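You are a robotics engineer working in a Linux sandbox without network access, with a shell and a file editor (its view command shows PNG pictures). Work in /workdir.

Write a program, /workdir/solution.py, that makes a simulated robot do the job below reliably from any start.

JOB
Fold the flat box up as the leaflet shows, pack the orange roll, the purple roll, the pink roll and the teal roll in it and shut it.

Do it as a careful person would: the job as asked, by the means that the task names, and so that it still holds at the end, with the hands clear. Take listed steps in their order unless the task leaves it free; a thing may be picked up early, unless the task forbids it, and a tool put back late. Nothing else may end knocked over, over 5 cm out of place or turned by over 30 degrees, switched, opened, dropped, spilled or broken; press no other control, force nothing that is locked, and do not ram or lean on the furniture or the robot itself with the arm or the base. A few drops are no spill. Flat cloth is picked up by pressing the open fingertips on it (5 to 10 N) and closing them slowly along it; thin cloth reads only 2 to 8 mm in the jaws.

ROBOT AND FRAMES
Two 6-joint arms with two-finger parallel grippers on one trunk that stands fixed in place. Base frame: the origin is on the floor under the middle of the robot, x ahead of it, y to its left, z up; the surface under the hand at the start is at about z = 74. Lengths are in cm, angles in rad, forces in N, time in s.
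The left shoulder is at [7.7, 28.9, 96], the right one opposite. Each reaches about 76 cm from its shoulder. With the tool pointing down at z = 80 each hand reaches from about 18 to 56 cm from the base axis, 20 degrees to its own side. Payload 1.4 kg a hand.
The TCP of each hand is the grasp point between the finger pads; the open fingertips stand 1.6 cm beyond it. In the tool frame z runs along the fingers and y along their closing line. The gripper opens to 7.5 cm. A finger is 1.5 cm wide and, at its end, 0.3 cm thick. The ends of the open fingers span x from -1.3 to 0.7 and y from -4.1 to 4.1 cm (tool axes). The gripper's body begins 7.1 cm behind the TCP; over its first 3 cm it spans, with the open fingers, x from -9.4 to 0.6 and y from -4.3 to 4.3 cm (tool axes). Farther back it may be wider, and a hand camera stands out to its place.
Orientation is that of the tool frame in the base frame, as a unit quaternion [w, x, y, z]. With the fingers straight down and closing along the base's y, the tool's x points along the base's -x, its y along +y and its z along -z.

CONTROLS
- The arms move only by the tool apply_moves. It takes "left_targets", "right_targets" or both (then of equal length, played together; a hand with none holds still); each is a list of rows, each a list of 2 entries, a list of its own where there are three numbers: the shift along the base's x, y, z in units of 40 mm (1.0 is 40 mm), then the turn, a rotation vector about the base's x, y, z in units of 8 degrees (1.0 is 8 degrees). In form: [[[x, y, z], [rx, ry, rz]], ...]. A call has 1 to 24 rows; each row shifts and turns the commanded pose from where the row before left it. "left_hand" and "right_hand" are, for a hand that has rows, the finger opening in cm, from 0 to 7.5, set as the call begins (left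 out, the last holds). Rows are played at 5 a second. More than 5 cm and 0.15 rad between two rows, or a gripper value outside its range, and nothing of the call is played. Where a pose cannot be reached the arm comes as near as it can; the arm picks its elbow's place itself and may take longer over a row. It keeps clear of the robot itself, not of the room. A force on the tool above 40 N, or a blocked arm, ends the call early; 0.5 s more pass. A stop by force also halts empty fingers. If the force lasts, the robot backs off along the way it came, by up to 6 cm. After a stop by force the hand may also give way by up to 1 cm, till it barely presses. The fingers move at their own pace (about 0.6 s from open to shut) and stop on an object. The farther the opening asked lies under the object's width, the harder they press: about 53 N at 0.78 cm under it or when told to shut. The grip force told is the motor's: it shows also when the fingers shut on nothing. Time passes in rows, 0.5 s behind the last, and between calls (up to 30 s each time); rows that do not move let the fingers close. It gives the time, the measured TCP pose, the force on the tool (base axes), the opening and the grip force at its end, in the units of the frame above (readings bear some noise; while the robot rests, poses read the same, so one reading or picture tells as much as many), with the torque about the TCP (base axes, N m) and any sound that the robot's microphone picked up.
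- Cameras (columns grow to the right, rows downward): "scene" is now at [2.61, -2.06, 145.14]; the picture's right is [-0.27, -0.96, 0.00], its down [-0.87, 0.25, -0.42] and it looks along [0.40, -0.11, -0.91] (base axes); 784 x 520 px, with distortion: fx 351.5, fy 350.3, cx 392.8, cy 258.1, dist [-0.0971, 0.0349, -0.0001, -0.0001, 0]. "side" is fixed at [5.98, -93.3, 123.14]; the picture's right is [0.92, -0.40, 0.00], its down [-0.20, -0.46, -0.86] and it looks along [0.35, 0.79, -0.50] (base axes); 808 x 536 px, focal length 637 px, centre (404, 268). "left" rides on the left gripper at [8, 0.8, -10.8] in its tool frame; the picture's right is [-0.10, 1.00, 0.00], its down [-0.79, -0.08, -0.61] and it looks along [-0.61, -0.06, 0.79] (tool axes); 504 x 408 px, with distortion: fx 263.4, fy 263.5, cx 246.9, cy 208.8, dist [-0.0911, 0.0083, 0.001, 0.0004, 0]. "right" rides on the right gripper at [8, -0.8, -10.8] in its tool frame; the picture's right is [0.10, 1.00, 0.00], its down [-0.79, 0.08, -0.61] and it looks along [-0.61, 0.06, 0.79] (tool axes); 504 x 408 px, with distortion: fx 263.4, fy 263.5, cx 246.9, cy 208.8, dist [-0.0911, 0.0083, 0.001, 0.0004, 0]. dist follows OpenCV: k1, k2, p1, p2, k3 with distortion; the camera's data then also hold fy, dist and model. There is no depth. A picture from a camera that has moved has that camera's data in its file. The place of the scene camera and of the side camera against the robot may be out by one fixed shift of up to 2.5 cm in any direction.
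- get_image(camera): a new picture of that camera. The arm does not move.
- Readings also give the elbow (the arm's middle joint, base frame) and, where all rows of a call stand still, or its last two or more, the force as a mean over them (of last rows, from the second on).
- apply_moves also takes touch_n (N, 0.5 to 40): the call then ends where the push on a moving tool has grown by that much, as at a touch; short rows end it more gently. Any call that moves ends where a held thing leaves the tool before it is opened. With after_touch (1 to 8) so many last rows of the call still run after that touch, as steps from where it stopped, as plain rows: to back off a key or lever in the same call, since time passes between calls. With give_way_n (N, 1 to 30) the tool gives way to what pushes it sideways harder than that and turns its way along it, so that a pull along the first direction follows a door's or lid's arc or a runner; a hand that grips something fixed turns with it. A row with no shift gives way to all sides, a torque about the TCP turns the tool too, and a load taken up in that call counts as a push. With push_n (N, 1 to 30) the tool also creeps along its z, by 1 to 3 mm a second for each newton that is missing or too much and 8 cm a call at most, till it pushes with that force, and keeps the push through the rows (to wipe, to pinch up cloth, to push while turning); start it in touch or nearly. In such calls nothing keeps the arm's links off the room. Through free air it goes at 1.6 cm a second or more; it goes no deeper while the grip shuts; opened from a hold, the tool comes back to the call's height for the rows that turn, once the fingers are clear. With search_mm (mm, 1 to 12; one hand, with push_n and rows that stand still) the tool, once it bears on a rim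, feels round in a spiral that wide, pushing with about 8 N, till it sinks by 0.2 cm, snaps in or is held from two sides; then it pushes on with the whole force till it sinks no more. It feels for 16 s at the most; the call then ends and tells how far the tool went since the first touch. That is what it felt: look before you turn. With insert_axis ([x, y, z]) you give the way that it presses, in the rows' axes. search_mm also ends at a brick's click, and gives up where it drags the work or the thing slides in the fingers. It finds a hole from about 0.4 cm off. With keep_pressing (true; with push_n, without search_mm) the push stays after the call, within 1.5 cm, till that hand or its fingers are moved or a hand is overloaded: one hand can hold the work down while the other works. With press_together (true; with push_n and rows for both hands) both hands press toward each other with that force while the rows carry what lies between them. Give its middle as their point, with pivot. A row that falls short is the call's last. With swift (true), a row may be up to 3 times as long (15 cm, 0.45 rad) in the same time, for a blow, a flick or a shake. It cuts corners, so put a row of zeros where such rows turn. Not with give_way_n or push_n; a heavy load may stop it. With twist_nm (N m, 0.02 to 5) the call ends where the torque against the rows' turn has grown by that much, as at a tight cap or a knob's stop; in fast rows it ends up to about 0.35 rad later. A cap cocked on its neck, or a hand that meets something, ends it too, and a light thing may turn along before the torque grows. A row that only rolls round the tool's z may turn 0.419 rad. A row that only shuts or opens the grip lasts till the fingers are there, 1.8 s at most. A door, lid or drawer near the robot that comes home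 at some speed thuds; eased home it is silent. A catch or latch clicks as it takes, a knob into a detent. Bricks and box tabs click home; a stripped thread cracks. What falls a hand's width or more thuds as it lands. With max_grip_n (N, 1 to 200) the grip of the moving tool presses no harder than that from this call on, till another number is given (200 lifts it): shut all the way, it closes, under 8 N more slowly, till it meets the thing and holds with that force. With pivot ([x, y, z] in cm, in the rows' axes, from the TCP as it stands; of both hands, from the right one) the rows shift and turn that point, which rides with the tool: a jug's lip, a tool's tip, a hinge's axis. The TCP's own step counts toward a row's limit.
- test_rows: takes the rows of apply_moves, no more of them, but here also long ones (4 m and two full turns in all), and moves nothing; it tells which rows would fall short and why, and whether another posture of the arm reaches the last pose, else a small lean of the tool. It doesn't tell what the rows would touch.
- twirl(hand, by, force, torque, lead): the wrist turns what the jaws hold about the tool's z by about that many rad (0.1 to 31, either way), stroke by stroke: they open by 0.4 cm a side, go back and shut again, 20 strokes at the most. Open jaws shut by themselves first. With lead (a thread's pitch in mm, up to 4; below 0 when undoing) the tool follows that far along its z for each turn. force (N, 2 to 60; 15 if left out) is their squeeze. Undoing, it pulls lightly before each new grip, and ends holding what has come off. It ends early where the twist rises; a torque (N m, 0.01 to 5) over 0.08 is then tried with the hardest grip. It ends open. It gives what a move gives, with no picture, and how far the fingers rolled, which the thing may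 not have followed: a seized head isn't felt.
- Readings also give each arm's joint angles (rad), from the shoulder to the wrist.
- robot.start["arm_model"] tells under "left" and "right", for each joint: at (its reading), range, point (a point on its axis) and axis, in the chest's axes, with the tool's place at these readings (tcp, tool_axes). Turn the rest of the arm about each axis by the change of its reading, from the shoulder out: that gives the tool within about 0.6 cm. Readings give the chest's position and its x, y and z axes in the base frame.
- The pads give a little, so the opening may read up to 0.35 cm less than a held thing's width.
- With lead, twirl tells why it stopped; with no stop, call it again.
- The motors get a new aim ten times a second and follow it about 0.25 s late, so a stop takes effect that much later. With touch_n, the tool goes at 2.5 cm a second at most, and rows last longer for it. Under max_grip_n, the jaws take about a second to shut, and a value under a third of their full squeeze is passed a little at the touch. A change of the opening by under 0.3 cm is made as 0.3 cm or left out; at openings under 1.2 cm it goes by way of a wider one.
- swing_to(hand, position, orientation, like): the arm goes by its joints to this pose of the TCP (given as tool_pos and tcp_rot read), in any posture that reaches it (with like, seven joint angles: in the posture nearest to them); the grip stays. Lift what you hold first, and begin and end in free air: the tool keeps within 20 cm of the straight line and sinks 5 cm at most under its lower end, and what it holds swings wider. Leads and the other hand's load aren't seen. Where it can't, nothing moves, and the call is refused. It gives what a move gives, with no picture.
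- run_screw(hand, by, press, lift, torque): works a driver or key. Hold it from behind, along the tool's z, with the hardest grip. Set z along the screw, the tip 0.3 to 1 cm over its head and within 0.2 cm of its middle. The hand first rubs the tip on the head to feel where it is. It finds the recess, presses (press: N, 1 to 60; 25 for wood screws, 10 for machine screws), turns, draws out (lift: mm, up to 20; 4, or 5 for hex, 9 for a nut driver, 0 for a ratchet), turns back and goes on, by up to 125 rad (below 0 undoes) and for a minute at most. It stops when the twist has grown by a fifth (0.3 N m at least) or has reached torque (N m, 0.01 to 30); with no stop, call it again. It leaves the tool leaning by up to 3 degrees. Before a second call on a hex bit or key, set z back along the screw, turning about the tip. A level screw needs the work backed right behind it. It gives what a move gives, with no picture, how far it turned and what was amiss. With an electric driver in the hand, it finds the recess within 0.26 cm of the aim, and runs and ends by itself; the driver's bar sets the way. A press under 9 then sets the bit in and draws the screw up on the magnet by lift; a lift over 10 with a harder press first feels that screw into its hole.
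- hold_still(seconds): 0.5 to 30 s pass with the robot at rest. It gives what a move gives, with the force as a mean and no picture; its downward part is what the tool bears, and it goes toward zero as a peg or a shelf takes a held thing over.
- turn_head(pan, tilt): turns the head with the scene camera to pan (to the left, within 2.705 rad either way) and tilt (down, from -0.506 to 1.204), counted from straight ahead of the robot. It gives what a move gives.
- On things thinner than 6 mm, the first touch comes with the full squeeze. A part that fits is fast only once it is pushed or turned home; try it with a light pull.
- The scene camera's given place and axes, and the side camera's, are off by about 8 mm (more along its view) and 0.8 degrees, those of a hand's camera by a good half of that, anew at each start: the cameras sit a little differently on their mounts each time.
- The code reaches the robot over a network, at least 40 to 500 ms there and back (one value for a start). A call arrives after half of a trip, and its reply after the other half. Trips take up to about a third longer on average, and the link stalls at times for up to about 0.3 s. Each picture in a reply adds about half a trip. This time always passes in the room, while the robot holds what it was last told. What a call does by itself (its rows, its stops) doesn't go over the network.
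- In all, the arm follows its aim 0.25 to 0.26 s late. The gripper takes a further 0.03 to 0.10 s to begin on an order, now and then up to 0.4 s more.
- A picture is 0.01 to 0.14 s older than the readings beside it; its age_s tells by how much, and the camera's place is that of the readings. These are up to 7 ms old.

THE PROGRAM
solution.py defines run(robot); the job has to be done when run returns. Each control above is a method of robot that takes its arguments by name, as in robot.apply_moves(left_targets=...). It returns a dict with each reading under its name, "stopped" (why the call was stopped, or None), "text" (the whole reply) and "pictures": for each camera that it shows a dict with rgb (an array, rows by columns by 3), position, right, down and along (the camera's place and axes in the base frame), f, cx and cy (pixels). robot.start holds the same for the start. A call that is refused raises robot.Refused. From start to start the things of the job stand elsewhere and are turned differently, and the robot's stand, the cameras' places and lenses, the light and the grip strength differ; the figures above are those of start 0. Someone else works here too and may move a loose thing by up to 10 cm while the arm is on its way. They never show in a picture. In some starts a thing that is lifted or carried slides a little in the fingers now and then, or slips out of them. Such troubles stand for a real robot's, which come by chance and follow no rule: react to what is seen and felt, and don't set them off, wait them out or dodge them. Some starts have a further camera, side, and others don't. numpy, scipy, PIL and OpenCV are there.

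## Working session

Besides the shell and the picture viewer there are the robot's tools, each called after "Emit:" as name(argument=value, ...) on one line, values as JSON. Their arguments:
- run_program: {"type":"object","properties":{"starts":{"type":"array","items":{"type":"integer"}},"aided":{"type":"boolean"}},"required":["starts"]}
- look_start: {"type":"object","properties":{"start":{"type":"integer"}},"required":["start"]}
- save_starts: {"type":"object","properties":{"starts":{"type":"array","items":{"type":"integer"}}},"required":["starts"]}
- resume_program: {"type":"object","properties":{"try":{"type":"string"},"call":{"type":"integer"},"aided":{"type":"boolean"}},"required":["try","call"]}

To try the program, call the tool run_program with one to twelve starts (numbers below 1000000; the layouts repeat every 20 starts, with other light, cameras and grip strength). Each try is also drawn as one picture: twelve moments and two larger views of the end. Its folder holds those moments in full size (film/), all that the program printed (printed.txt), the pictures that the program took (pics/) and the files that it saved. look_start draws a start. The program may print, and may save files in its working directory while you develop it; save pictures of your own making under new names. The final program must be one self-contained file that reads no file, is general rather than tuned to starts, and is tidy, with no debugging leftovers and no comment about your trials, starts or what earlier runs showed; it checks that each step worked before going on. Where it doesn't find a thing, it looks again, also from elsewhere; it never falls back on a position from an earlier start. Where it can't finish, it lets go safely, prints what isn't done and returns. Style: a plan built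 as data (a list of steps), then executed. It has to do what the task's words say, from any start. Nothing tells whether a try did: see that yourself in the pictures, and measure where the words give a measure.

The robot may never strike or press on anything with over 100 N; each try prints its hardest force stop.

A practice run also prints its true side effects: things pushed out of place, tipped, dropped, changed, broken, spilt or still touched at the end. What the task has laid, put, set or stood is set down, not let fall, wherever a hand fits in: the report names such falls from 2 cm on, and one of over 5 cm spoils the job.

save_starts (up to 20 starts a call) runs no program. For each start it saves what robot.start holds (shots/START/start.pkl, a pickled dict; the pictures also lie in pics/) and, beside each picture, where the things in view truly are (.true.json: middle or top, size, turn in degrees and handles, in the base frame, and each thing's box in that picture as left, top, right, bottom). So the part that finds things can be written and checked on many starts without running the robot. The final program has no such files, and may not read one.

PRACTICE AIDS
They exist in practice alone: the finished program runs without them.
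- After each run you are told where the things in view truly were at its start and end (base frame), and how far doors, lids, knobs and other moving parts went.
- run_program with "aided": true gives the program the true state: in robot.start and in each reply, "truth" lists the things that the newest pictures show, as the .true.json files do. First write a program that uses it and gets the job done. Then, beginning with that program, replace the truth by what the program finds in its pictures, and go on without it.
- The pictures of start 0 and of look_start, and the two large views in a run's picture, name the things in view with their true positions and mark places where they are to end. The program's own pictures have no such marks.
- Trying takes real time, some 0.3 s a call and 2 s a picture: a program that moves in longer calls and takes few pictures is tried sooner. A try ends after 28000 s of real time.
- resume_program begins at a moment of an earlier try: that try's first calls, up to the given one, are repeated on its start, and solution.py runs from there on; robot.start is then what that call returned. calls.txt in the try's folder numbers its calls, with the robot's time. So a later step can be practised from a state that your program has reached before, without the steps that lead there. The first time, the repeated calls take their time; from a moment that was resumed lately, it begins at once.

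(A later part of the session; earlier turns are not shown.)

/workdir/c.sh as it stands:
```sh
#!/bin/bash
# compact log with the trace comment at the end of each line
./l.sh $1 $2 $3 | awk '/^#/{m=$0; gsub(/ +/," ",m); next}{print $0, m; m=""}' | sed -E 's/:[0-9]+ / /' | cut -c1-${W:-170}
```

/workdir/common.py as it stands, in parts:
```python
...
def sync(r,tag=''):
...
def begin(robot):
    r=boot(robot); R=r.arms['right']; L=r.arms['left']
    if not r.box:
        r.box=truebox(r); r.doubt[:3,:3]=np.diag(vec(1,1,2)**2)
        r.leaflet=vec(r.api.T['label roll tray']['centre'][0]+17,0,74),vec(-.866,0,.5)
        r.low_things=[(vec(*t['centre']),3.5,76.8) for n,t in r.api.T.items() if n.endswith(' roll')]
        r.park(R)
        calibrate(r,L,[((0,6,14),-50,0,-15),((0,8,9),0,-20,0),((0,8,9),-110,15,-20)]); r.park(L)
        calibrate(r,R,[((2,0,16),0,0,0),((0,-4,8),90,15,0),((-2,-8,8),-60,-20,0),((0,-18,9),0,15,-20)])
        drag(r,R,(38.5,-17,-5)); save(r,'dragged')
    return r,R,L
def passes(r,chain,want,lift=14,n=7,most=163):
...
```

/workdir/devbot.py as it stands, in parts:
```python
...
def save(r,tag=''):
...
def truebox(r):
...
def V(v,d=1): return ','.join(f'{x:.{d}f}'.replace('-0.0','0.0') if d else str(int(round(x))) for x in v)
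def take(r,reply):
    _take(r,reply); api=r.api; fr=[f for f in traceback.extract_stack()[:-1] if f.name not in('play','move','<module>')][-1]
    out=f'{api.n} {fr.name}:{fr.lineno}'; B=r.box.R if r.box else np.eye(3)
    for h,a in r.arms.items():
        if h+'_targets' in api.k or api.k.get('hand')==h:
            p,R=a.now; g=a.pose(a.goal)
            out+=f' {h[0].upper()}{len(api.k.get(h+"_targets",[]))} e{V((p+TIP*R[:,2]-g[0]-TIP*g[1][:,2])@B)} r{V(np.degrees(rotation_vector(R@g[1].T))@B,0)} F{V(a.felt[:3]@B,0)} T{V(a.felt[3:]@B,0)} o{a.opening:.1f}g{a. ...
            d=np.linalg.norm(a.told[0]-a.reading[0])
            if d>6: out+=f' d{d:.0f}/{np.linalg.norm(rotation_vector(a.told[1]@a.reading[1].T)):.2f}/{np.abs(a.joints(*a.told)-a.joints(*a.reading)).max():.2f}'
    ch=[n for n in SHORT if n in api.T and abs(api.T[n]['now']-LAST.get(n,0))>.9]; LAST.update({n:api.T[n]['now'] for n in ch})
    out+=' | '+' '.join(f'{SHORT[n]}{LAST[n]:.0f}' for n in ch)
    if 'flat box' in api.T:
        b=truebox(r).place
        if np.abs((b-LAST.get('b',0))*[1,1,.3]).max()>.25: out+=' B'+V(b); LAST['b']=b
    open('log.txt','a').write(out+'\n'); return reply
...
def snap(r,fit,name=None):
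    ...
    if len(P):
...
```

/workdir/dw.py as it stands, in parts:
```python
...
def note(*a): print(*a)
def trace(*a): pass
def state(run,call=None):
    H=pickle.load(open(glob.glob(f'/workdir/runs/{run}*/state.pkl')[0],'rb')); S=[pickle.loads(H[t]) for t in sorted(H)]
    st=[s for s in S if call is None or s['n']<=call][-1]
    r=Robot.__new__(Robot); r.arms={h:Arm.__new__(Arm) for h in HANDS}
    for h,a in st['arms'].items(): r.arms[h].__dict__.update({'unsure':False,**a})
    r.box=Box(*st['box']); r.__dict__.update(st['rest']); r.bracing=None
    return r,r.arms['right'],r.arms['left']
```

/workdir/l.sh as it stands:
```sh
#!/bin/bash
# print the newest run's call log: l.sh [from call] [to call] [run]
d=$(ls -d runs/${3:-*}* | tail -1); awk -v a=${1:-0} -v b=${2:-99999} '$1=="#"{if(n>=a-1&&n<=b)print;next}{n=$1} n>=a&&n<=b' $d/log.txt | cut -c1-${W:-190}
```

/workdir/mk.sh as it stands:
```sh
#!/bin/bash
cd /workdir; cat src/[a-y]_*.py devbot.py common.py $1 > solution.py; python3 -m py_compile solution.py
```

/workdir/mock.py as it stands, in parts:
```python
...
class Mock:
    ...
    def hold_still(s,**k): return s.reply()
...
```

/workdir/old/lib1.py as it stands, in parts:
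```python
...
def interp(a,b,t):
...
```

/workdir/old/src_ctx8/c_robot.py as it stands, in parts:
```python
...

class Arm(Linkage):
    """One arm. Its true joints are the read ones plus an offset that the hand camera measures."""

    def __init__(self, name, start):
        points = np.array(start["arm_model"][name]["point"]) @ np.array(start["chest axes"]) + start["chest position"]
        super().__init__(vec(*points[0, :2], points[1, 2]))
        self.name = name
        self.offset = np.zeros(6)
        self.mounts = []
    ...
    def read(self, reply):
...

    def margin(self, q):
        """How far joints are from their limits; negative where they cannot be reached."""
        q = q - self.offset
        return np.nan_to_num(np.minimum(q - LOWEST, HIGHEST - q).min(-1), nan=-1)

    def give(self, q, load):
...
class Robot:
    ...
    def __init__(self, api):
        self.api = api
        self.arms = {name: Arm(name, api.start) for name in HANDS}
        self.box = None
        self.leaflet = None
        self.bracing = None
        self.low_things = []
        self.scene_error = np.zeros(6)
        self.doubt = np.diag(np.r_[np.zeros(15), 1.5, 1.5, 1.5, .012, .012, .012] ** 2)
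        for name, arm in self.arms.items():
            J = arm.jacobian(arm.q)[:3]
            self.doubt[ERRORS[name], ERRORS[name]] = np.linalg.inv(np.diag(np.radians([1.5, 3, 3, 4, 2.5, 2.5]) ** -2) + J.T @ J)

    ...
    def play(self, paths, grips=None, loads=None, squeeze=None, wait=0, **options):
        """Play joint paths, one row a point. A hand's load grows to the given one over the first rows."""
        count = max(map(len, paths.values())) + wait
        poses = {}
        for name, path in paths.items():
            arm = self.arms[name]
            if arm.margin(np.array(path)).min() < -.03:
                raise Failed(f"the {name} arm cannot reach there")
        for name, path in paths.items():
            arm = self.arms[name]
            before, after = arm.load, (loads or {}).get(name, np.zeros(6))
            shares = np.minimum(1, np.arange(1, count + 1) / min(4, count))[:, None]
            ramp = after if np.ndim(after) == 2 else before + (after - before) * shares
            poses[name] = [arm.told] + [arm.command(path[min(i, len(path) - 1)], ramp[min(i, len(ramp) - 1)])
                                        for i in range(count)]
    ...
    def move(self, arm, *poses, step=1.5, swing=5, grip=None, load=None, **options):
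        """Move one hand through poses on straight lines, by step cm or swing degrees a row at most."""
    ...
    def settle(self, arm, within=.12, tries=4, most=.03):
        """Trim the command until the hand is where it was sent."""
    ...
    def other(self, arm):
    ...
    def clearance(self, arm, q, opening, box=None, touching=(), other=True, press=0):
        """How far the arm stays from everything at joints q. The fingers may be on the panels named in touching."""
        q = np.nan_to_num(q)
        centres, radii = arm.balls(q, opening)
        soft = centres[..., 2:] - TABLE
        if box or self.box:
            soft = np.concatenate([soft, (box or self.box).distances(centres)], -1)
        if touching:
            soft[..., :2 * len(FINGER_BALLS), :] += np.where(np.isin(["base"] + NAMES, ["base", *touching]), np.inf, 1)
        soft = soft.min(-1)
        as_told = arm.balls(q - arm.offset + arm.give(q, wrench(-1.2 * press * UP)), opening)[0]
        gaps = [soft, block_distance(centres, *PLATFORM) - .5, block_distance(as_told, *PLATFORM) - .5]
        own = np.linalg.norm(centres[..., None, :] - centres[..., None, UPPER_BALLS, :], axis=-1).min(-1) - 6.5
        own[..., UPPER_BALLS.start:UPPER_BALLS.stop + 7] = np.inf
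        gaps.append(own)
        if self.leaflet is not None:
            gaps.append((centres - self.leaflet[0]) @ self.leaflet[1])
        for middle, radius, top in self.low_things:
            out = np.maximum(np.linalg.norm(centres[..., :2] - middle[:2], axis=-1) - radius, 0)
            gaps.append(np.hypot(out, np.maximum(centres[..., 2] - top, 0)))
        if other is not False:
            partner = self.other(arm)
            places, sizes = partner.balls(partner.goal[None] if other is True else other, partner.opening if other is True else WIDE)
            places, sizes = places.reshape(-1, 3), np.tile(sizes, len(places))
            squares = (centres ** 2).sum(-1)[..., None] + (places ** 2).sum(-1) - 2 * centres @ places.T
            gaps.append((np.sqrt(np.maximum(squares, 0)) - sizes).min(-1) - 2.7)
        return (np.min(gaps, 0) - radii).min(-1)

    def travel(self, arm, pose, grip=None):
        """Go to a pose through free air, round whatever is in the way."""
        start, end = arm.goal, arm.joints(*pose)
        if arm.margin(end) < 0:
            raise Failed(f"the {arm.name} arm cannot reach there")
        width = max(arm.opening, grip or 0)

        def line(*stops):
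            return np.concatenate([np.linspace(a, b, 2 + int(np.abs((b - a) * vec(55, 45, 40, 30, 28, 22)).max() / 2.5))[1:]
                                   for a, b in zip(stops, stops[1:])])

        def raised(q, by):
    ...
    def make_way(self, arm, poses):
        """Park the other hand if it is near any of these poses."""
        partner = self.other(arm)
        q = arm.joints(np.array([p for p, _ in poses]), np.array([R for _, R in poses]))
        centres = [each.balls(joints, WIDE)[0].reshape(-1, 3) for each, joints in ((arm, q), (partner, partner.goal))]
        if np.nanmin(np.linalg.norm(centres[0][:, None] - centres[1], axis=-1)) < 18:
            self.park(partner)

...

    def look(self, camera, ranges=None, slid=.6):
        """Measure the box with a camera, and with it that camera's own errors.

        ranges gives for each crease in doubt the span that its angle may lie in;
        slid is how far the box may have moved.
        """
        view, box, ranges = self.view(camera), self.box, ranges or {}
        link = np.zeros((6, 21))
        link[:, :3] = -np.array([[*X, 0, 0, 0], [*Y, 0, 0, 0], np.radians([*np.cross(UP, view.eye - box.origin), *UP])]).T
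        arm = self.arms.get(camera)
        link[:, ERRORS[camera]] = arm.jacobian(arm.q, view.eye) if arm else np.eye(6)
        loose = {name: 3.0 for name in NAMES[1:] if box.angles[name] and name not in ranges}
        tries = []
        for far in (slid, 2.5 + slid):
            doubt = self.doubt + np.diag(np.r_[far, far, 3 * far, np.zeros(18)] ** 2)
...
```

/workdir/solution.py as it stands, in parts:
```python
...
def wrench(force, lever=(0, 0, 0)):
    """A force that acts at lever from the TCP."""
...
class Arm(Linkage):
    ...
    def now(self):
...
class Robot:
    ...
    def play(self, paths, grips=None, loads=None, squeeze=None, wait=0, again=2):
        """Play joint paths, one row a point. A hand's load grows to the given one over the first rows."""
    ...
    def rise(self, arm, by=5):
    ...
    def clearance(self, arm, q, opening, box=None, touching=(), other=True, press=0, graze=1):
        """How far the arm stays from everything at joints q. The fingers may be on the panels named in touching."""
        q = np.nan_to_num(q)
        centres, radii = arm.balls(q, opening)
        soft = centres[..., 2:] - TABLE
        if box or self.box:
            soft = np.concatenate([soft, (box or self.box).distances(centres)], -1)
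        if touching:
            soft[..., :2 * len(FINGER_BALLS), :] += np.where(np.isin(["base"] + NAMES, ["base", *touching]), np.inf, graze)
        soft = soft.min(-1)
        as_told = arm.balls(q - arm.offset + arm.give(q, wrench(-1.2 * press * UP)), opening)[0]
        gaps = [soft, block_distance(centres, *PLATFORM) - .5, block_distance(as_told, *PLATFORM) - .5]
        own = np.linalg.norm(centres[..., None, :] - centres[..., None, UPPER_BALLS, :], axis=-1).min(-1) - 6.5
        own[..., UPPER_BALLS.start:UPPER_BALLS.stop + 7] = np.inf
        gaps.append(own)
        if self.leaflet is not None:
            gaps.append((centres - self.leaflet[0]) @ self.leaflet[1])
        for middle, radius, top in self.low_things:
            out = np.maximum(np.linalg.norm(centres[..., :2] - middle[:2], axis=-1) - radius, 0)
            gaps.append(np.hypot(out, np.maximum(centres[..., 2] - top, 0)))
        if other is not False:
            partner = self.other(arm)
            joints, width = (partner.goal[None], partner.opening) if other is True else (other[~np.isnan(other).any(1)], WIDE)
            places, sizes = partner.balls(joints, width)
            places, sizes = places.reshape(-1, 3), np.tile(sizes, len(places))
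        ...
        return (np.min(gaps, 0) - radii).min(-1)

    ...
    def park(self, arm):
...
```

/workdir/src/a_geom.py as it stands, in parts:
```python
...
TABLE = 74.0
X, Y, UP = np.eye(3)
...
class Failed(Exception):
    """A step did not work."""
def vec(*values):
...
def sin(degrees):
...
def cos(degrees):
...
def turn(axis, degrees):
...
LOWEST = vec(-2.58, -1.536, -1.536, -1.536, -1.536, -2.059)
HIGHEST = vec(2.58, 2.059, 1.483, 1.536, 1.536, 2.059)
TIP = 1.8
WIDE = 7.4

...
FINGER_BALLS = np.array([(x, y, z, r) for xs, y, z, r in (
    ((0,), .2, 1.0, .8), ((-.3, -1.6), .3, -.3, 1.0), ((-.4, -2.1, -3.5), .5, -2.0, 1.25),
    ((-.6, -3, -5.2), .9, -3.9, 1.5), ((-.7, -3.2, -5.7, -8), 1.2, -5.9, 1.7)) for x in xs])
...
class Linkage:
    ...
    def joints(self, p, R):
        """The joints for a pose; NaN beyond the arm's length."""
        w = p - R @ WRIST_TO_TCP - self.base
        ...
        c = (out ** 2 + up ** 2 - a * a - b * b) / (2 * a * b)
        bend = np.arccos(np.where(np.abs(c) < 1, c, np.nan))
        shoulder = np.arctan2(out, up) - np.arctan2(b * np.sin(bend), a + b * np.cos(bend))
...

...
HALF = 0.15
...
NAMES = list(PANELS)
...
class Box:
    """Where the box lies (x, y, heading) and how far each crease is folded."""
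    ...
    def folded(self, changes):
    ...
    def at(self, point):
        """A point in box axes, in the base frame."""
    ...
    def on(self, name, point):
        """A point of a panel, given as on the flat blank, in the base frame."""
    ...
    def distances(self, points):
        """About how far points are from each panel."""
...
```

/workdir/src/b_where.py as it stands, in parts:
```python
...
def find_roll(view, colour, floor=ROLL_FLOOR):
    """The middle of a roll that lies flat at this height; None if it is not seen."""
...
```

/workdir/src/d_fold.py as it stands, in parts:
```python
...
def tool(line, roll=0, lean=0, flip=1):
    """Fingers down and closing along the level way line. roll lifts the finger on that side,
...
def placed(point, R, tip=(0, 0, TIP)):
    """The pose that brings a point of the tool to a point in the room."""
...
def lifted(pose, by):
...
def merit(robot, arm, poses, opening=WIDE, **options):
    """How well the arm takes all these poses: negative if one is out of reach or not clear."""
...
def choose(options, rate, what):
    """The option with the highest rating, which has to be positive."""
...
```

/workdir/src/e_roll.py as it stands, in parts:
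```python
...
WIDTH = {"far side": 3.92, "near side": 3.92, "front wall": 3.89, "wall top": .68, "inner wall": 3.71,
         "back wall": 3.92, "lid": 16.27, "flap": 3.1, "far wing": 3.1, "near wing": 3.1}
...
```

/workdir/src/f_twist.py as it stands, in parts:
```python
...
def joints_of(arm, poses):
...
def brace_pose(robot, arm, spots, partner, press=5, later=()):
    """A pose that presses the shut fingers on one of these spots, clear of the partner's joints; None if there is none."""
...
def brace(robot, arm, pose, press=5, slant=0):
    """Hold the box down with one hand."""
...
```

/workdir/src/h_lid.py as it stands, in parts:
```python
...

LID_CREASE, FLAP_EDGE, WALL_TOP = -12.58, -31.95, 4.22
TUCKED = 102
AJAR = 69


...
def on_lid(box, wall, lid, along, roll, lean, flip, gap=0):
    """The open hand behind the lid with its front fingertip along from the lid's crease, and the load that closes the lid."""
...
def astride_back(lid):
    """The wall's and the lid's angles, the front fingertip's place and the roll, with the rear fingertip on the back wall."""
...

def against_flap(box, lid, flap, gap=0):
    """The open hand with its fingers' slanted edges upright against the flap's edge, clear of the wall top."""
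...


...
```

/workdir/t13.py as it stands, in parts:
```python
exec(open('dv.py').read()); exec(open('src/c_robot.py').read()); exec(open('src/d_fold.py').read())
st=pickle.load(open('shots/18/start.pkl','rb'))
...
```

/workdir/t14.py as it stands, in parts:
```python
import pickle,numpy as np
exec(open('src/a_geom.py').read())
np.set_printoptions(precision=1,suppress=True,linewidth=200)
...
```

```bash
cd /workdir; cat > src/g_pack.py <<'E'


# ---------------------------------------------------------------- packing the rolls

SPOTS = {"orange": (-3.3, -3.3), "purple": (3.3, -3.3), "teal": (3.3, 3.3), "pink": (-3.3, 3.3)}
ON_ROLL, OVER_WALLS = vec(-.35, 0, TIP - .8), 5.5

# Points on a finger's lower part: x, distance beyond the pad, z (tool axes).
FINGER_POINTS = np.array([(x, y, z) for z, edge, thick in ((1.7, -.7, .28), (1, -1.4, .38), (0, -2.1, .55), (-1, -2.8, .75),
                                                            (-2, -3.5, 1.15), (-3.5, -4.5, 1.75), (-5, -5.8, 2.35))
                          for x in np.linspace(edge, .55, 5) for y in (0, thick)])


def on_roll(middle, heading, lean):
    return placed(vec(*middle[:2], ROLL_FLOOR + 1.45), tool(turn(UP, heading) @ X, 0, lean), ON_ROLL)


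def grasp_ratings(robot, arm, colour, middle, lean, opening):
    """For each heading of the jaws, how well the hand takes a roll at this place."""
    poses = [on_roll(middle, heading, lean) for heading in range(0, 360, 15)]
    q = np.array([joints_of(arm, [lifted(pose, by) for pose in poses]) for by in (0, OVER_WALLS)])
    finger = FINGER_POINTS + Y * opening / 2
    points = np.array([p + np.vstack([finger, finger * [1, -1, 1]]) @ R.T for p, R in poses])
    gaps = [robot.box.distances(points)[..., 1:].min(-1)]
    gaps += [cylinder_distance(points, place, ROLL_RADIUS, ROLL_FLOOR + ROLL_HEIGHT) for name, place in robot.rolls.items() if name != colour]
    room = robot.clearance(arm, q, opening, touching=NAMES + ["rolls"], other=False).min(0)
    return np.min([arm.margin(q).min(0) * 10 - .5, room, 2 * np.min(gaps, (0, 2)) - .3, np.full(len(poses), 1.8)], 0)


def plan_carry(robot, colour):
    """A rating, and the arm, the lean and the two headings that take a roll to its place in the box."""
    options = []
    for arm in robot.arms.values():
        for lean in range(-35, 36, 7):
            takes = grasp_ratings(robot, arm, colour, robot.rolls[colour], lean, WIDE)
            puts = grasp_ratings(robot, arm, colour, robot.box.at((*SPOTS[colour], 0)), lean, 6.4)
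            room = min(takes.max(), puts.max())
            headings = [15 * ratings.argmax() for ratings in (takes, puts)]
            options.append((room if room < 0 else room + 2 - abs(lean) / 35 + .3 * (arm.name == "left"), arm, lean, *headings))
    return max(options, key=lambda option: option[0])


def see_rolls(robot, view, floors=None):
    """Note where the rolls are that show in a picture, and name them."""
    found = {colour: find_roll(view, colour) for colour in SPOTS}
    found = {colour: place for colour, place in found.items() if place is not None}
    robot.rolls.update(found)
    return found


def holds_roll(arm):
    return abs(arm.opening + .2 - 2 * ROLL_RADIUS) < .7


def pack(robot, colour):
    """Take a roll across its rim and set it down at its place in the box."""
    rating, arm, lean, taking, putting = plan_carry(robot, colour)
    if rating < 0:
        raise Failed(f"no way to carry the {colour} roll")
    note("pack", colour, arm.name, lean, taking, putting, round(rating, 1))
    expected, spot = robot.rolls[colour], vec(*SPOTS[colour], 0)
    robot.make_way(arm, [lifted(on_roll(*where, lean), 3) for where in ((expected, taking), (robot.box.at(spot), putting))])
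    robot.travel(arm, lifted(on_roll(expected, taking, lean), OVER_WALLS), WIDE)
    if colour not in see_rolls(robot, robot.view(arm.name)) or np.linalg.norm(robot.rolls[colour] - expected) > 3:
        raise Failed(f"the {colour} roll is not where it was")
    grasp = on_roll(robot.rolls[colour], taking, lean)
    robot.move(arm, lifted(grasp, 2.6), step=1, wait=1)
    robot.settle(arm, .25)
    robot.move(arm, grasp, step=.6, wait=2)
    robot.move(arm, grip=0, squeeze=20, wait=6)
    if not holds_roll(arm):
        robot.move(arm, grip=WIDE, wait=3)
        robot.rise(arm, OVER_WALLS)
        raise Failed(f"the fingers missed the {colour} roll")
    del robot.rolls[colour]
    robot.move(arm, lifted(grasp, OVER_WALLS), step=1)
    robot.travel(arm, lifted(on_roll(robot.box.at(spot), putting, lean), OVER_WALLS))
    if not holds_roll(arm):
        raise Failed(f"the {colour} roll slipped")
    view = robot.view(arm.name)
    p, R = arm.now
    held = p + R @ ON_ROLL
    seen = find_roll(view, colour, held[2] - 1.45)
    askew = np.zeros(2) if seen is None else R[:2, 0] * np.clip((seen - held[:2]) @ R[:2, 0], -1.2, 1.2)
    trace("askew", askew, seen is None)
    snap(robot, robot.look(arm.name, view=view))
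    down = on_roll(robot.box.at(spot)[:2] - askew, putting, lean)
    robot.move(arm, lifted(down, OVER_WALLS - .5), step=1, wait=1)
    robot.settle(arm, .2)
    robot.move(arm, lifted(down, 2.7), step=.6, wait=1)
    robot.settle(arm, .2)
    robot.move(arm, lifted(down, -.4), step=.5, wait=3)
    robot.move(arm, grip=6.4, wait=4)
    robot.move(arm, lifted(down, OVER_WALLS + 1), step=1, wait=2)
    see_rolls(robot, robot.view(arm.name))
E
python3 - <<'E'
s=open('src/c_robot.py').read()
s=s.replace('''class Arm(Linkage):''','''def cylinder_distance(points, middle, radius, top):
    out = np.linalg.norm(points[..., :2] - middle, axis=-1) - radius
    return np.hypot(np.maximum(out, 0), np.maximum(points[..., 2] - top, 0))


class Arm(Linkage):''')
s=s.replace("        self.low_things = []\n","        self.rolls = {}\n")
old=s[s.index("        for middle, radius, top in self.low_things:"):s.index("        if other is not False:")]
s=s.replace(old,'''        for place in self.rolls.values():
            gaps.append(cylinder_distance(centres, place, ROLL_RADIUS + .8 * ("rolls" not in touching), ROLL_FLOOR + ROLL_HEIGHT))
            gaps[-1][..., :2 * len(FINGER_BALLS)] += np.inf if "rolls" in touching else 0
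''')
s=s.replace("def look(self, camera, ranges=None, slid=.6):","def look(self, camera, ranges=None, slid=.6, view=None):").replace("view, box, ranges = self.view(camera), self.box, ranges or {}","view, box, ranges = view or self.view(camera), self.box, ranges or {}")
open('src/c_robot.py','w').write(s)
s=open('common.py').read()
s=s.replace("r.low_things=[(vec(*t['centre']),3.5,76.8) for n,t in r.api.T.items() if n.endswith(' roll')]","pass")
s=s.replace("    return r,R,L","    if not getattr(r,'rolls',0): r.rolls={n[:-5]:vec(*t['centre'][:2]) for n,t in r.api.T.items() if n.endswith(' roll')}\n    return r,R,L")
open('common.py','w').write(s)
s=open('dw.py').read()
s=s.replace("r.bracing=None","r.bracing=None; r.rolls=getattr(r,'rolls',0) or {n[:-5]:vec(*t['centre'][:2]) for n,t in st['T'].items() if n.endswith(' roll')}")
open('dw.py','w').write(s)
E
cat > t23.py <<'E'
from dw import *
r,R,L=state('092',806); print(r.box.place,r.rolls)
for tray,place in (((39.8,18.4),r.box.place),((39.8,18.4),(38,-8,0)),((45,4.2),(38,-20,0)),((45,4.2),(38,-16,0)),((45,22.5),(40,-12,0)),((30.3,15.6),(36,-12,0)),((48,5),(40,-18,0)),((35,8),(38,-18,0))):
    r.rolls={c:vec(*tray)+4.3*vec(*d) for c,d in zip(TINTS,((-1,1),(-1,-1),(1,1),(1,-1)))}; r.box=Box(place,r.box.angles); out=[]; t=time.time()
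    for c in list(TINTS)[:4]:
        p=plan_carry(r,c); out.append(f'{p[0]:.1f} {p[1].name[0]} {p[2]} {p[3]} {p[4]}'); r.rolls[c]=r.box.at((*SPOTS[c],0))[:2]
    print(tray,np.round(place),out,round(time.time()-t,1))
E
python3 t23.py
```

```text
[ 39.6  -16.04  -8.63] {'orange': array([35.6, 22.7]), 'purple': array([35.4, 14.1]), 'pink': array([44.2, 22.6]), 'teal': array([44., 14.])}
(39.8, 18.4) [ 40. -16.  -9.] ['3.3 l -28 0 60', '3.4 r -14 105 45', '3.2 l 0 0 150', '2.2 l -21 0 30'] 3.5
(39.8, 18.4) [38 -8  0] ['4.1 l 0 0 120', '3.7 l -14 0 60', '3.7 l 0 0 30', '3.1 l -7 0 315'] 3.3
(45, 4.2) [ 38 -20   0] ['3.6 r 7 30 75', '3.7 r 0 30 90', '3.0 l -28 0 345', '2.7 r -21 60 135'] 3.2
(45, 4.2) [ 38 -16   0] ['3.6 r 7 30 75', '3.7 r 0 30 90', '3.2 l -7 0 0', '2.7 r -21 60 135'] 3.3
(45, 22.5) [ 40 -12   0] ['3.6 l 14 0 150', '3.3 l -28 0 60', '3.2 l -7 0 0', '2.7 l -14 0 45'] 3.3
(30.3, 15.6) [ 36 -12   0] ['4.1 l 0 0 135', '3.7 r 0 150 90', '3.7 l 0 0 30', '3.1 l -7 0 315'] 3.5
(48, 5) [ 40 -18   0] ['3.4 r -14 135 60', '3.7 r 0 30 90', '3.0 l -28 60 345', '2.7 r -21 75 135'] 3.6
(35, 8) [ 38 -18   0] ['3.8 r 0 45 75', '3.7 r 0 45 90', '3.2 r 7 255 30', '2.7 r -21 45 135'] 3.7
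```

```bash
cd /workdir; ls runs/092*/film; grep -nE "^(9[01][0-9]) " runs/092*/calls.txt | cut -c1-60 | awk 'NR%3==0'; head -3 runs/092*/calls.txt | cut -c1-200; python3 mont.py 'runs/092*/film/*.png' 3 300,150,700,400 1 5,6,7,8,9,10
```

```text
00_1216s.png
01_1216s.png
02_1281s.png
03_1281s.png
04_1281s.png
05_1350s.png
06_1350s.png
07_1388s.png
08_1388s.png
09_1388s.png
10_1408s.png
11_1408s.png
1 5.6 s apply_moves
2 9.6 s apply_moves
3 13.5 s apply_moves
```

View /workdir/v/m.png

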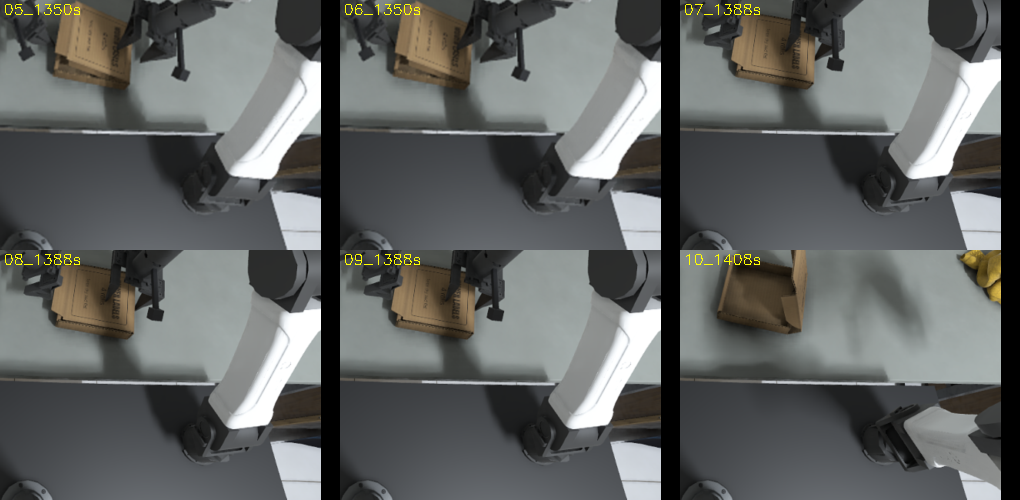

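```bash
cd /workdir; python3 - <<'E'
s=open('src/h_lid.py').read()
s=s[:s.index("def against_flap")]
s=s.replace("""LID_CREASE, FLAP_EDGE, WALL_TOP = -12.58, -31.95, 4.22
TUCKED = 102
AJAR = 69
""","""LID_CREASE, FLAP_CREASE, WALL_TOP = -12.58, -28.85, 4.22
AJAR, CAGE = 67, 4.5
""")
s+='''def on_corner(box, lid, flap, depth, lean, flip, gap=0, opening=CAGE):
    """The hand round the lid's front corner: one fingertip on the lid, the other against the flap, depth lower down."""
    tilt = np.degrees(np.arcsin(depth / opening))
    down = (depth - HALF + HALF * cos(flap)) / sin(flap)
    past = max(down - WIDTH["flap"], 0)
    out = (down - past) * cos(flap) + HALF * sin(flap) - past * sin(flap) * sin(tilt) / cos(tilt)
    tip = box.folded({"back wall": 90, "lid": lid}).on("lid", (0, FLAP_CREASE - out - gap, depth - HALF))
    return placed(tip, tool(-box.R[:, 1], tilt + lid - 90, lean, flip), (.55 * np.sign(lean * flip), -flip * opening / 2, TIP))


def lid_stages(box):
    wall, lid = (box.angles[name] for name in ("back wall", "lid"))
    stages = [(a, lid, np.interp(a + lid, (15, 45), (15.2, 14)), 35) for a in np.linspace(wall - 5, 88, 7)]
    return stages + [(90, a, np.interp(a, (12, 50), (14, 5.5)), 33) for a in np.linspace(lid + 6, 58, 9)] + [astride_back(AJAR)]


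def sweep(box, style):
    stages = lid_stages(box)
    p, R = on_lid(box, *stages[0], *style, .5)[0]
    p = p + UP * max(0, TABLE + 1 - (p + R @ vec(0, -style[1] * WIDE / 2, TIP))[2])
    return [(p - 5 * R[:, 2], R), (p, R)] + [on_lid(box, *stage, *style)[0] for stage in stages[1:]]


def shut_lid(robot):
    """One hand brings the lid down and backs the box, while the other pushes the flap in behind the inner wall."""
    arm, helper = robot.arms["right"], robot.arms["left"]
    styles = [(lean, flip) for lean in range(-30, 31, 10) for flip in (1, -1)]
    style = choose(styles, lambda s: min(1, merit(robot, arm, sweep(robot.box, s), other=False)) * (100 - abs(s[0])), "shut the lid")
    note("shut", style)
    later = [robot.box.folded({"back wall": 90, "lid": a}) for a in (45, 60, AJAR + 4)]
    hold = brace_pose(robot, helper, [(x, 8.3, WALL_TOP) for x in (0, -4, 4)], joints_of(arm, sweep(robot.box, style)[::-3]), 10, later)
    brace(robot, helper, hold, 10, -.2 * robot.box.R[:, 1])
    robot.travel(arm, placed(robot.box.at((0, -26, 19)), tool(robot.box.R[:, 1], 25, *style)), WIDE)
    wall, lid = (robot.box.angles[name] for name in ("back wall", "lid"))
    snap(robot, robot.look(arm.name, {"back wall": (wall - 20, wall + 15), "lid": (lid - 12, lid + 12)}))
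    robot.travel(arm, sweep(robot.box, style)[0])
    robot.move(arm, sweep(robot.box, style)[1], step=1, wait=1)
    for stage in lid_stages(robot.box)[1:]:
        pose, load = on_lid(robot.box, *stage, *style)
        trace(np.round(stage))
        robot.move(arm, pose, load=load, step=.8, wait=1)
    forward = robot.box.R[:, 1]
    robot.move(arm, load=load + wrench(3 * forward), wait=3)
    robot.move(arm, load=load, wait=2)
    robot.box = robot.box.folded({"back wall": 90, "lid": AJAR})
    save(robot, "ajar")
    tuck_flap(robot)


def tuck_flap(robot):
    backer, arm = robot.arms["right"], robot.arms["left"]
    flap, forward = robot.box.angles["flap"], robot.box.R[:, 1]

    def poses(style):
        ready = on_corner(robot.box, AJAR, flap, 3.2, *style, 1)
        return [lifted(ready, 3.5), ready, on_corner(robot.box, 84, 100, 1.8, *style), on_corner(robot.box, 90, 90, 0, *style, 1)]

    def rate(style):
        rating = min(merit(robot, arm, poses(style), CAGE, other=False), merit(robot, arm, poses(style)[:3], CAGE))
        return min(1, rating) * (100 - abs(style[0]))

    style = choose([(lean, flip) for lean in range(-30, 31, 10) for flip in (1, -1)], rate, "tuck the flap in")
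    robot.bracing = None
    robot.move(arm, wait=3)
    p, R = arm.pose(arm.goal)
    robot.move(arm, (p + UP * 1.5 + forward, R), (p + UP * 3 + 4 * forward, R), step=1)
    robot.travel(arm, poses(style)[0], CAGE)
    snap(robot, robot.look(arm.name, {"lid": (AJAR - 12, AJAR + 10), "flap": (flap - 15, flap + 15)}))
    lid, flap = (robot.box.angles[name] for name in ("lid", "flap"))
    note("tuck", style, round(lid), round(flap))
    robot.move(arm, lifted(on_corner(robot.box, lid, flap, 3.2, *style, .8), .8), step=.8, wait=1)
    robot.settle(arm, .25)
    backing = backer.pose(backer.goal)[1] @ vec(0, 0, TIP) - forward * WIDE / 2

    def go(lid, flap, depth, push, press, gap=0):
        """How far short of its aim the front fingertip stays, and how far above its aim the rear one."""
        trace(round(lid), round(flap), depth, round(push, 1), press)
        goal = on_corner(robot.box, lid, flap, depth, *style, gap)
        inward, down = robot.box.folded({"lid": lid}).turns[NAMES.index("lid")].T[1:]
        front, rear = (vec(0, side * style[1] * CAGE / 2, TIP) for side in (-1, 1))
        loads = {"left": wrench(push * inward, goal[1] @ front) + wrench(press * down, goal[1] @ rear),
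                 "right": wrench(.7 * push * forward, backing)}
        paths = {"left": np.linspace(arm.goal, arm.joints(*goal), 5)[1:], "right": [backer.goal]}
        robot.play(paths if backing.any() else {"left": paths["left"]}, loads=loads, wait=1)
        shift, swing = arm.now[0] - goal[0], arm.now[1] - goal[1]
        return -(shift + swing @ front) @ inward, (shift + swing @ rear)[2]

    lid, push = min(max(lid + 2, AJAR), 74), 0
    go(lid, flap, 3.2, 0, 1, .5)
    for angle, depth in ((flap + 15, 3.2), (85, 3), (97, 2.5)):
        for _ in range(4):
            short = go(lid, angle, depth, push + 1.5, 1)[0]
            push = np.clip(push + np.clip(3 * short, -1.5, 1.5), -1, 9)
            if short < .25:
                break
    save(robot, "pushed")
    go(77, 97, 2.4, push + 1.5, 2)
    for angle in (97, 100, 104, 108, 112, 116):
        go(81, angle, 2.3, push + 1.5, 4)
        short, high = go(85, angle, 1.2, push + 1.5, 6)
        trace("short, high", round(short, 2), round(high, 2))
        if high < .6:
            break
        push = min(push + 1, 10)
    else:
        raise Failed("the flap does not go in")
    go(85, 90, 1.2, 0, 4, .4)
    backing = np.zeros(3)
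    robot.move(backer, wait=2)
    robot.rise(backer, 8)
    for press in (5, 8, 12):
        go(90, 90, -.3, 0, press, .5)
    save(robot, "pressed")
    robot.move(arm, wait=4)
    robot.rise(arm, 8)
    robot.box = robot.box.folded({"back wall": 90, "lid": 90, "flap": 88})
'''
open('src/h_lid.py','w').write(s)
s=open('devbot.py').read()
s=s.replace("b=truebox(r).place\n        if np.abs((b-LAST.get('b',0))*[1,1,.3]).max()>.25: out+=' B'+V(b); LAST['b']=b","b=np.r_[truebox(r).place,api.T['flat box']['centre'][2]-74.1]\n        if np.abs((b-LAST.get('b',0))*[1,1,.3,1.5]).max()>.25: out+=' B'+V(b[:3+(b[3]>.15)]); LAST['b']=b")
open('devbot.py','w').write(s)
E
cat > e39.py <<'E'
RESUME="092"
def rolls(r):
    b=truebox(r); note('rolls',*[f"{n[:3]} {V((vec(*t['centre'])-b.origin)@b.R)} t{t['tilt']}"+(f" seen {V((vec(*r.rolls[n[:-5]],74)-r.box.origin)[:2]@r.box.R[:2,:2])};" if n[:-5] in r.rolls else '') for n,t in r.api.T.items() if n.endswith(' roll') and t['centre'][1]<0])
def run(robot):
    r,R,L=begin(robot)
    try:
        for c in ('orange','purple','pink','teal'):
            if globals().get('MOCK'): r.rolls[c]=r.box.at((*SPOTS[c],0))[:2]
            else: pack(r,c); rolls(r); save(r,'packed')
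        shut_lid(r); sync(r,'shut')
        r.park(L); r.park(R); r.api.hold_still(seconds=3); sync(r,'end')
    except Failed as e: print('FAILED',e)
E
./mk.sh e39.py; time python3 mock.py 18 806 2>&1 | tail -30
```

```text
shut (-10, 1)
brace left [0.  8.3 4.2] [ 0.1 -0.7 -0.7]
== ajar: call 841
tuck (10, -1) 68 47
== pushed: call 850
FAILED the left arm cannot reach there
real	0m11.579s
user	0m18.300s
sys	0m1.438s
```

```bash
cd /workdir; python3 - <<'E'
s=open('src/h_lid.py').read()
s=s.replace("return [lifted(ready, 3.5), ready, on_corner(robot.box, 84, 100, 1.8, *style), on_corner(robot.box, 90, 90, 0, *style, 1)]",
"return [lifted(ready, 3.5), ready] + [on_corner(robot.box, *stage, *style) for stage in ((AJAR, 100, 2.5), (85, 116, 1.2), (90, 100, -.3))]")
s=s.replace("merit(robot, arm, poses(style)[:3], CAGE))","merit(robot, arm, poses(style)[:4], CAGE))")
open('src/h_lid.py','w').write(s)
E
./mk.sh e39.py; time python3 mock.py 18 806 2>&1 | tail -30
```

```text
shut (-10, 1)
brace left [0.  8.3 4.2] [ 0.1 -0.7 -0.7]
== ajar: call 841
tuck (20, -1) 67 49
== pushed: call 850
== pressed: call 861
== shut: call 863
== end: call 867
real	0m10.297s
user	0m15.907s
sys	0m1.089s
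```

Emit:
resume_program(try="092_start18", call=806, aided=true)

```text
start 18: the program ran to its end; ended at 1370 s after 37 calls; force stops 0; side effects: label roll is still touched; picture: runs/093_start18/film.png
truly, at the start (base frame, cm): flat box middle [39.5, -10.4, 74.1], turned 173.0 degrees; orange roll middle [35.6, 22.7, 75.5], turned -141.0 degrees; flat box inside top [39.4, -10.5, 74.3], turned 173.0 degrees; purple roll middle [35.4, 14.1, 75.5], turned -106.0 degrees; pink roll middle [44.2, 22.6, 75.5], turned -71.0 degrees; teal roll middle [44.0, 14.0, 75.5], turned -36.0 degrees; flat box right side middle [29.4, -9.2, 74.1], turned to 0.0 degrees (shut 90.0, open 0.0); flat box right front ear middle [30.7, 1.5, 74.1], turned to 0.0 degrees (shut 90.0, open 0.0); label roll tray middle [39.8, 18.4, 74.6], turned -91.0 degrees; flat box right back ear middle [28.2, -19.7, 74.1], turned to 0.0 degrees (shut 90.0, open 0.0); flat box front wall middle [40.7, 0.2, 74.1], turned to -0.0 degrees (shut 90.0, open 0.0); flat box wall top middle [40.9, 2.5, 74.1], turned to 0.0 degrees (shut 90.0, open 0.0); flat box back wall middle [38.2, -20.9, 74.1], turned to -0.0 degrees (shut 90.0, open 0.0); flat box inner wall middle [41.2, 4.7, 74.1], turned to 0.0 degrees (shut 90.0, open 0.0); flat box right lid wing middle [27.9, -30.2, 74.1], turned to 0.0 degrees (shut 90.0, open 0.0); flat box left side middle [49.5, -11.5, 74.1], turned to 0.0 degrees (shut 90.0, open 0.0)
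truly, at the end (base frame, cm): flat box middle [38.8, -16.7, 74.1], turned 169.0 degrees; orange roll middle [34.8, -19.3, 75.4], turned -81.0 degrees; flat box inside top [38.8, -16.9, 74.3], turned 169.0 degrees; purple roll middle [35.3, 14.3, 75.5], turned -107.0 degrees; pink roll middle [44.2, 22.5, 75.5], turned -71.0 degrees; teal roll middle [44.1, 13.9, 75.5], turned -36.0 degrees; label roll tray middle [39.9, 18.3, 74.6], turned -91.0 degrees; flat box front wall middle [40.4, -8.2, 76.1], turned to 89.2 degrees (shut 90.0, open 0.0); flat box wall top middle [40.4, -8.5, 78.0], turned to 90.8 degrees (shut 90.0, open 0.0); flat box inner wall middle [40.3, -8.9, 76.1], turned to 88.1 degrees (shut 90.0, open 0.0); flat box right side middle [30.8, -15.2, 76.1], turned to 89.0 degrees (shut 90.0, open 0.0); flat box left side middle [46.8, -18.3, 76.1], turned to 89.0 degrees (shut 90.0, open 0.0); flat box right back ear middle [31.4, -23.8, 76.1], turned to 89.0 degrees (shut 90.0, open 0.0); flat box left back ear middle [43.0, -26.2, 76.1], turned to 86.7 degrees (shut 90.0, open 0.0); flat box back wall middle [36.8, -27.0, 74.9], turned to 21.0 degrees (shut 90.0, open 0.0); door lever middle [8.9, 67.2, 102.1], turned to -0.0 degrees (shut 0.0, open 40.0)
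truly, parts that move: flat box right side turns from 90 (shut) to 0 (open) degrees: 0 at the start, 0 to 89 on the way, 89 at the end; flat box right front ear turns from 90 (shut) to 0 (open) degrees: 0 at the start, 0 to 0 on the way, 0 at the end; flat box right back ear turns from 90 (shut) to 0 (open) degrees: 0 at the start, 0 to 89.1 on the way, 89 at the end; flat box front wall turns from 90 (shut) to 0 (open) degrees: -0 at the start, -0 to 89.2 on the way, 89.2 at the end; flat box wall top turns from 90 (shut) to 0 (open) degrees: 0 at the start, 0 to 90.9 on the way, 90.8 at the end; flat box back wall turns from 90 (shut) to 0 (open) degrees: -0 at the start, -0 to 59.9 on the way, 21 at the end; flat box inner wall turns from 90 (shut) to 0 (open) degrees: 0 at the start, 0 to 88.1 on the way, 88.1 at the end; flat box right lid wing turns from 90 (shut) to 0 (open) degrees: 0 at the start, 0 to 96.1 on the way, 96.1 at the end
pack orange left -28 0 60 3.3
rolls ora -3.4,-3.3,1.4 t0 seen -2.9,-3.4;
== packed: call 832
pack purple right -14 120 45 3.4
FAILED the right arm cannot reach there
```

```bash
cd /workdir; W=170 ./c.sh 806 845 093
```

```text
807 travel R16 e-0.3,-0.3,-0.2 r-1,0,-1 F0,1,-2 T-3,0,1 o7.4g0 | fs89 ns89 ffe90 nfe90 fbe87 nbe89 fw89 wt91 iw88 bw21 fwg93 nwg96 flap48 B38.8,-16.7,-11.0 
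808 travel L24 e1.3,-0.4,3.9 r2,1,5 F3,0,-1 T5,-5,2 o7.4g0 |  
809 travel L5 e0.2,0.0,0.3 r0,0,0 F1,0,1 T6,7,4 o7.4g0 |  
811 pack L5 e0.3,-0.1,0.4 r0,0,0 F0,-1,2 T5,6,3 o7.4g0 |  
812 settle L2 e-0.1,-0.1,0.0 r0,0,0 F0,-1,1 T6,10,4 o7.4g0 |  
813 pack L7 e-0.1,-0.1,0.0 r0,0,0 F0,-1,2 T7,6,1 o7.4g0 |  
814 pack L7 e-0.1,-0.1,-0.1 r0,0,0 F1,0,3 T12,12,1 o5.3g18 |  
815 pack L6 e0.3,-0.1,-0.2 r0,-1,0 F0,-1,-2 T6,-2,2 o5.3g17 |  
816 travel L24 e0.8,2.4,4.2 r2,2,-3 F-4,4,-1 T-2,3,-6 o5.3g17 d7/0.07/0.16 |  
817 travel L5 e-0.3,0.0,-0.2 r1,0,0 F0,0,2 T5,6,-3 o5.3g17 |  
819 pack L2 e0.1,0.0,-0.4 r0,0,0 F4,-5,-1 T1,5,-4 o5.3g17 |  # askew [-0.14 0.08] False
820 settle L2 e0.3,-0.2,0.4 r0,-1,0 F5,-6,-1 T1,11,0 o5.3g17 |  
821 settle L2 e-0.5,0.8,-0.8 r1,1,0 F1,0,0 T5,-2,-3 o5.3g17 |  
822 settle L2 e-0.1,0.3,-0.2 r0,0,0 F-1,2,0 T8,-4,-5 o5.3g17 |  
823 settle L2 e0.2,-0.1,0.4 r0,0,0 F-2,3,1 T5,-3,4 o5.3g17 |  
824 pack L5 e0.0,-0.1,0.7 r0,0,0 F0,0,1 T7,3,-3 o5.3g17 |  
825 settle L2 e-0.1,0.1,-0.5 r0,0,0 F-1,1,1 T5,-4,-1 o5.3g18 |  
826 settle L3 e0.1,-0.1,0.1 r-1,0,0 F1,0,-1 T-5,-9,-1 o5.3g17 |  
827 settle L2 e0.2,-0.4,0.2 r-1,0,0 F3,-4,-2 T0,-5,-2 o5.3g17 |  
828 settle L2 e0.0,-0.1,0.0 r0,0,0 F3,-5,-2 T-3,-2,2 o5.3g17 |  
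829 pack L10 e-0.3,0.1,0.4 r0,0,0 F0,1,5 T8,-3,-1 o5.3g17 |  
830 pack L5 e-0.3,0.1,-0.1 r0,0,0 F1,-1,3 T6,0,-4 o6.4g0 |  
831 pack L10 e-0.2,0.1,-0.4 r0,0,0 F0,1,-2 T-1,-3,-1 o6.4g0 |  
833 travel L24 e6.3,-4.2,0.6 r0,0,-6 F3,-1,1 T1,-9,4 o7.4g0 d8/0.08/0.21 |  # pack purple right -14 120 45 3.4
834 travel L6 e0.5,0.0,0.6 r1,-1,0 F3,0,2 T2,0,4 o7.4g0 |  
835 travel R24 e22.2,-39.2,15.0 r4,-7,-41 F-4,-1,-2 T0,-3,6 o7.4g0 d46/0.73/0.93 |  
836 travel R23 e-0.7,-0.2,-0.4 r-1,0,-1 F-2,-6,1 T4,1,1 o7.4g0 |  
838 pack R5 e-0.4,-0.2,-0.2 r-1,0,-1 F-1,-4,1 T-3,7,-5 o7.4g0 |  
839 settle R2 e0.7,0.4,0.0 r1,-1,-1 F2,4,-1 T-5,-2,-4 o7.4g0 |  
840 settle R2 e0.0,0.2,-0.1 r0,0,0 F-2,-3,0 T2,-4,0 o7.4g0 |  
841 settle R2 e0.2,0.1,-0.1 r0,0,0 F1,2,-1 T2,-6,-3 o7.4g0 |  
842 pack R7 e0.1,0.0,0.0 r0,0,0 F-2,-4,2 T0,0,-4 o7.4g0 |  
843 pack R7 e0.2,0.5,0.0 r1,0,0 F1,2,4 T-10,-9,-8 o5.3g16 |  
```

```bash
cd /workdir; python3 - <<'E'
s=open('src/a_geom.py').read()
s=s.replace('''        """The joints for a pose; NaN beyond the arm's length."""''','''        """The joints for a pose; beyond its length the arm is stretched toward it."""''')
s=s.replace("bend = np.arccos(np.where(np.abs(c) < 1, c, np.nan))","bend = np.arccos(np.clip(c, -1, .99))")
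s=s.replace("TIP = 1.8\n","STRETCHED = vec(0, 0, .52, 0, 0, 0)     # plans keep this far from the lowest angles, where the elbow is straight\nTIP = 1.8\n")
open('src/a_geom.py','w').write(s)
s=open('src/c_robot.py').read()
s=s.replace('''    def margin(self, q):
        """How far joints are from their limits; negative where they cannot be reached."""
        q = q - self.offset
        return np.nan_to_num(np.minimum(q - LOWEST, HIGHEST - q).min(-1), nan=-1)
''','''    def margin(self, q, spare=STRETCHED):
        """How far joints are from their limits; negative where they cannot be reached."""
        q = q - self.offset
        return np.minimum(q - LOWEST - spare, HIGHEST - q).min(-1)
''')
s=s.replace("if arm.margin(np.array(path)).min() < -.03:","if arm.margin(np.array(path), 0).min() < -.05:")
s=s.replace("if arm.margin(end) < 0:","if arm.margin(end, 0) < -.03:")
s=s.replace("        q = np.nan_to_num(q)\n","")
s=s.replace("(other[~np.isnan(other).any(1)], WIDE)","(other, WIDE)")
s=s.replace("np.nanmin(np.linalg.norm(centres[0][:, None] - centres[1], axis=-1))","np.linalg.norm(centres[0][:, None] - centres[1], axis=-1).min()")
open('src/c_robot.py','w').write(s)
s=open('src/g_pack.py').read()
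s=s.replace("    robot.move(arm, lifted(grasp, OVER_WALLS), step=1)\n","    robot.rise(arm, OVER_WALLS)\n")
s=s.replace("    robot.move(arm, lifted(down, OVER_WALLS + 1), step=1, wait=2)\n","    robot.rise(arm, OVER_WALLS)\n    robot.move(arm, wait=1)\n")
s=s.replace("""    robot.move(arm, lifted(down, OVER_WALLS - .5), step=1, wait=1)
    robot.settle(arm, .2)
    robot.move(arm, lifted(down, 2.7), step=.6, wait=1)
    robot.settle(arm, .2)
""","""    robot.move(arm, lifted(down, OVER_WALLS - .5), lifted(down, 2.9), step=.6, wait=1)
    robot.settle(arm, .3)
""")
s=s.replace("    robot.settle(arm, .25)\n    robot.move(arm, grasp","    robot.settle(arm, .35)\n    robot.move(arm, grasp")
open('src/g_pack.py','w').write(s)
E
sed -i "s/RESUME=\"092\"/RESUME=\"093\"/; s/for c in ('orange','purple'/for c in ('purple'/" e39.py; grep -n "nan" src/*.py; python3 t23.py; ./mk.sh e39.py; python3 mock.py 18 832 | tail
```

```text
[ 39.6  -16.04  -8.63] {'orange': array([35.6, 22.7]), 'purple': array([35.4, 14.1]), 'pink': array([44.2, 22.6]), 'teal': array([44., 14.])}
(39.8, 18.4) [ 40. -16.  -9.] ['3.3 l -28 0 60', '3.2 r -21 90 45', '3.2 l 0 0 150', '1.9 r -28 120 120'] 3.6
(39.8, 18.4) [38 -8  0] ['4.1 l 0 0 135', '3.5 l -21 0 60', '3.7 l 0 0 30', '3.1 l -7 0 315'] 3.4
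(45, 4.2) [ 38 -20   0] ['3.6 r 7 30 75', '3.7 r 0 30 90', '3.0 l -28 0 345', '2.7 r -21 75 135'] 3.1
(45, 4.2) [ 38 -16   0] ['3.6 r 7 30 75', '3.7 r 0 30 90', '3.0 l -28 0 345', '2.7 r -21 75 135'] 3.0
(45, 22.5) [ 40 -12   0] ['3.6 l 14 0 150', '3.1 l -28 0 60', '3.2 l -7 0 0', '2.3 l 0 0 165'] 2.9
(30.3, 15.6) [ 36 -12   0] ['3.7 l 14 0 135', '3.7 r 0 150 90', '3.6 l 0 0 30', '3.1 l -7 0 315'] 3.3
(48, 5) [ 40 -18   0] ['3.2 r -21 105 60', '3.7 r 0 30 90', '3.0 l -28 60 345', '2.7 r -21 120 135'] 3.5
(35, 8) [ 38 -18   0] ['3.8 r 0 45 75', '3.7 r 0 45 90', '3.2 r 14 255 15', '2.7 r -21 45 135'] 3.6
shut (-10, 1)
brace left [0.  8.3 4.2] [ 0.1 -0.7 -0.7]
== ajar: call 867
tuck (20, -1) 67 49
== pushed: call 876
== pressed: call 887
== shut: call 889
== end: call 893
```

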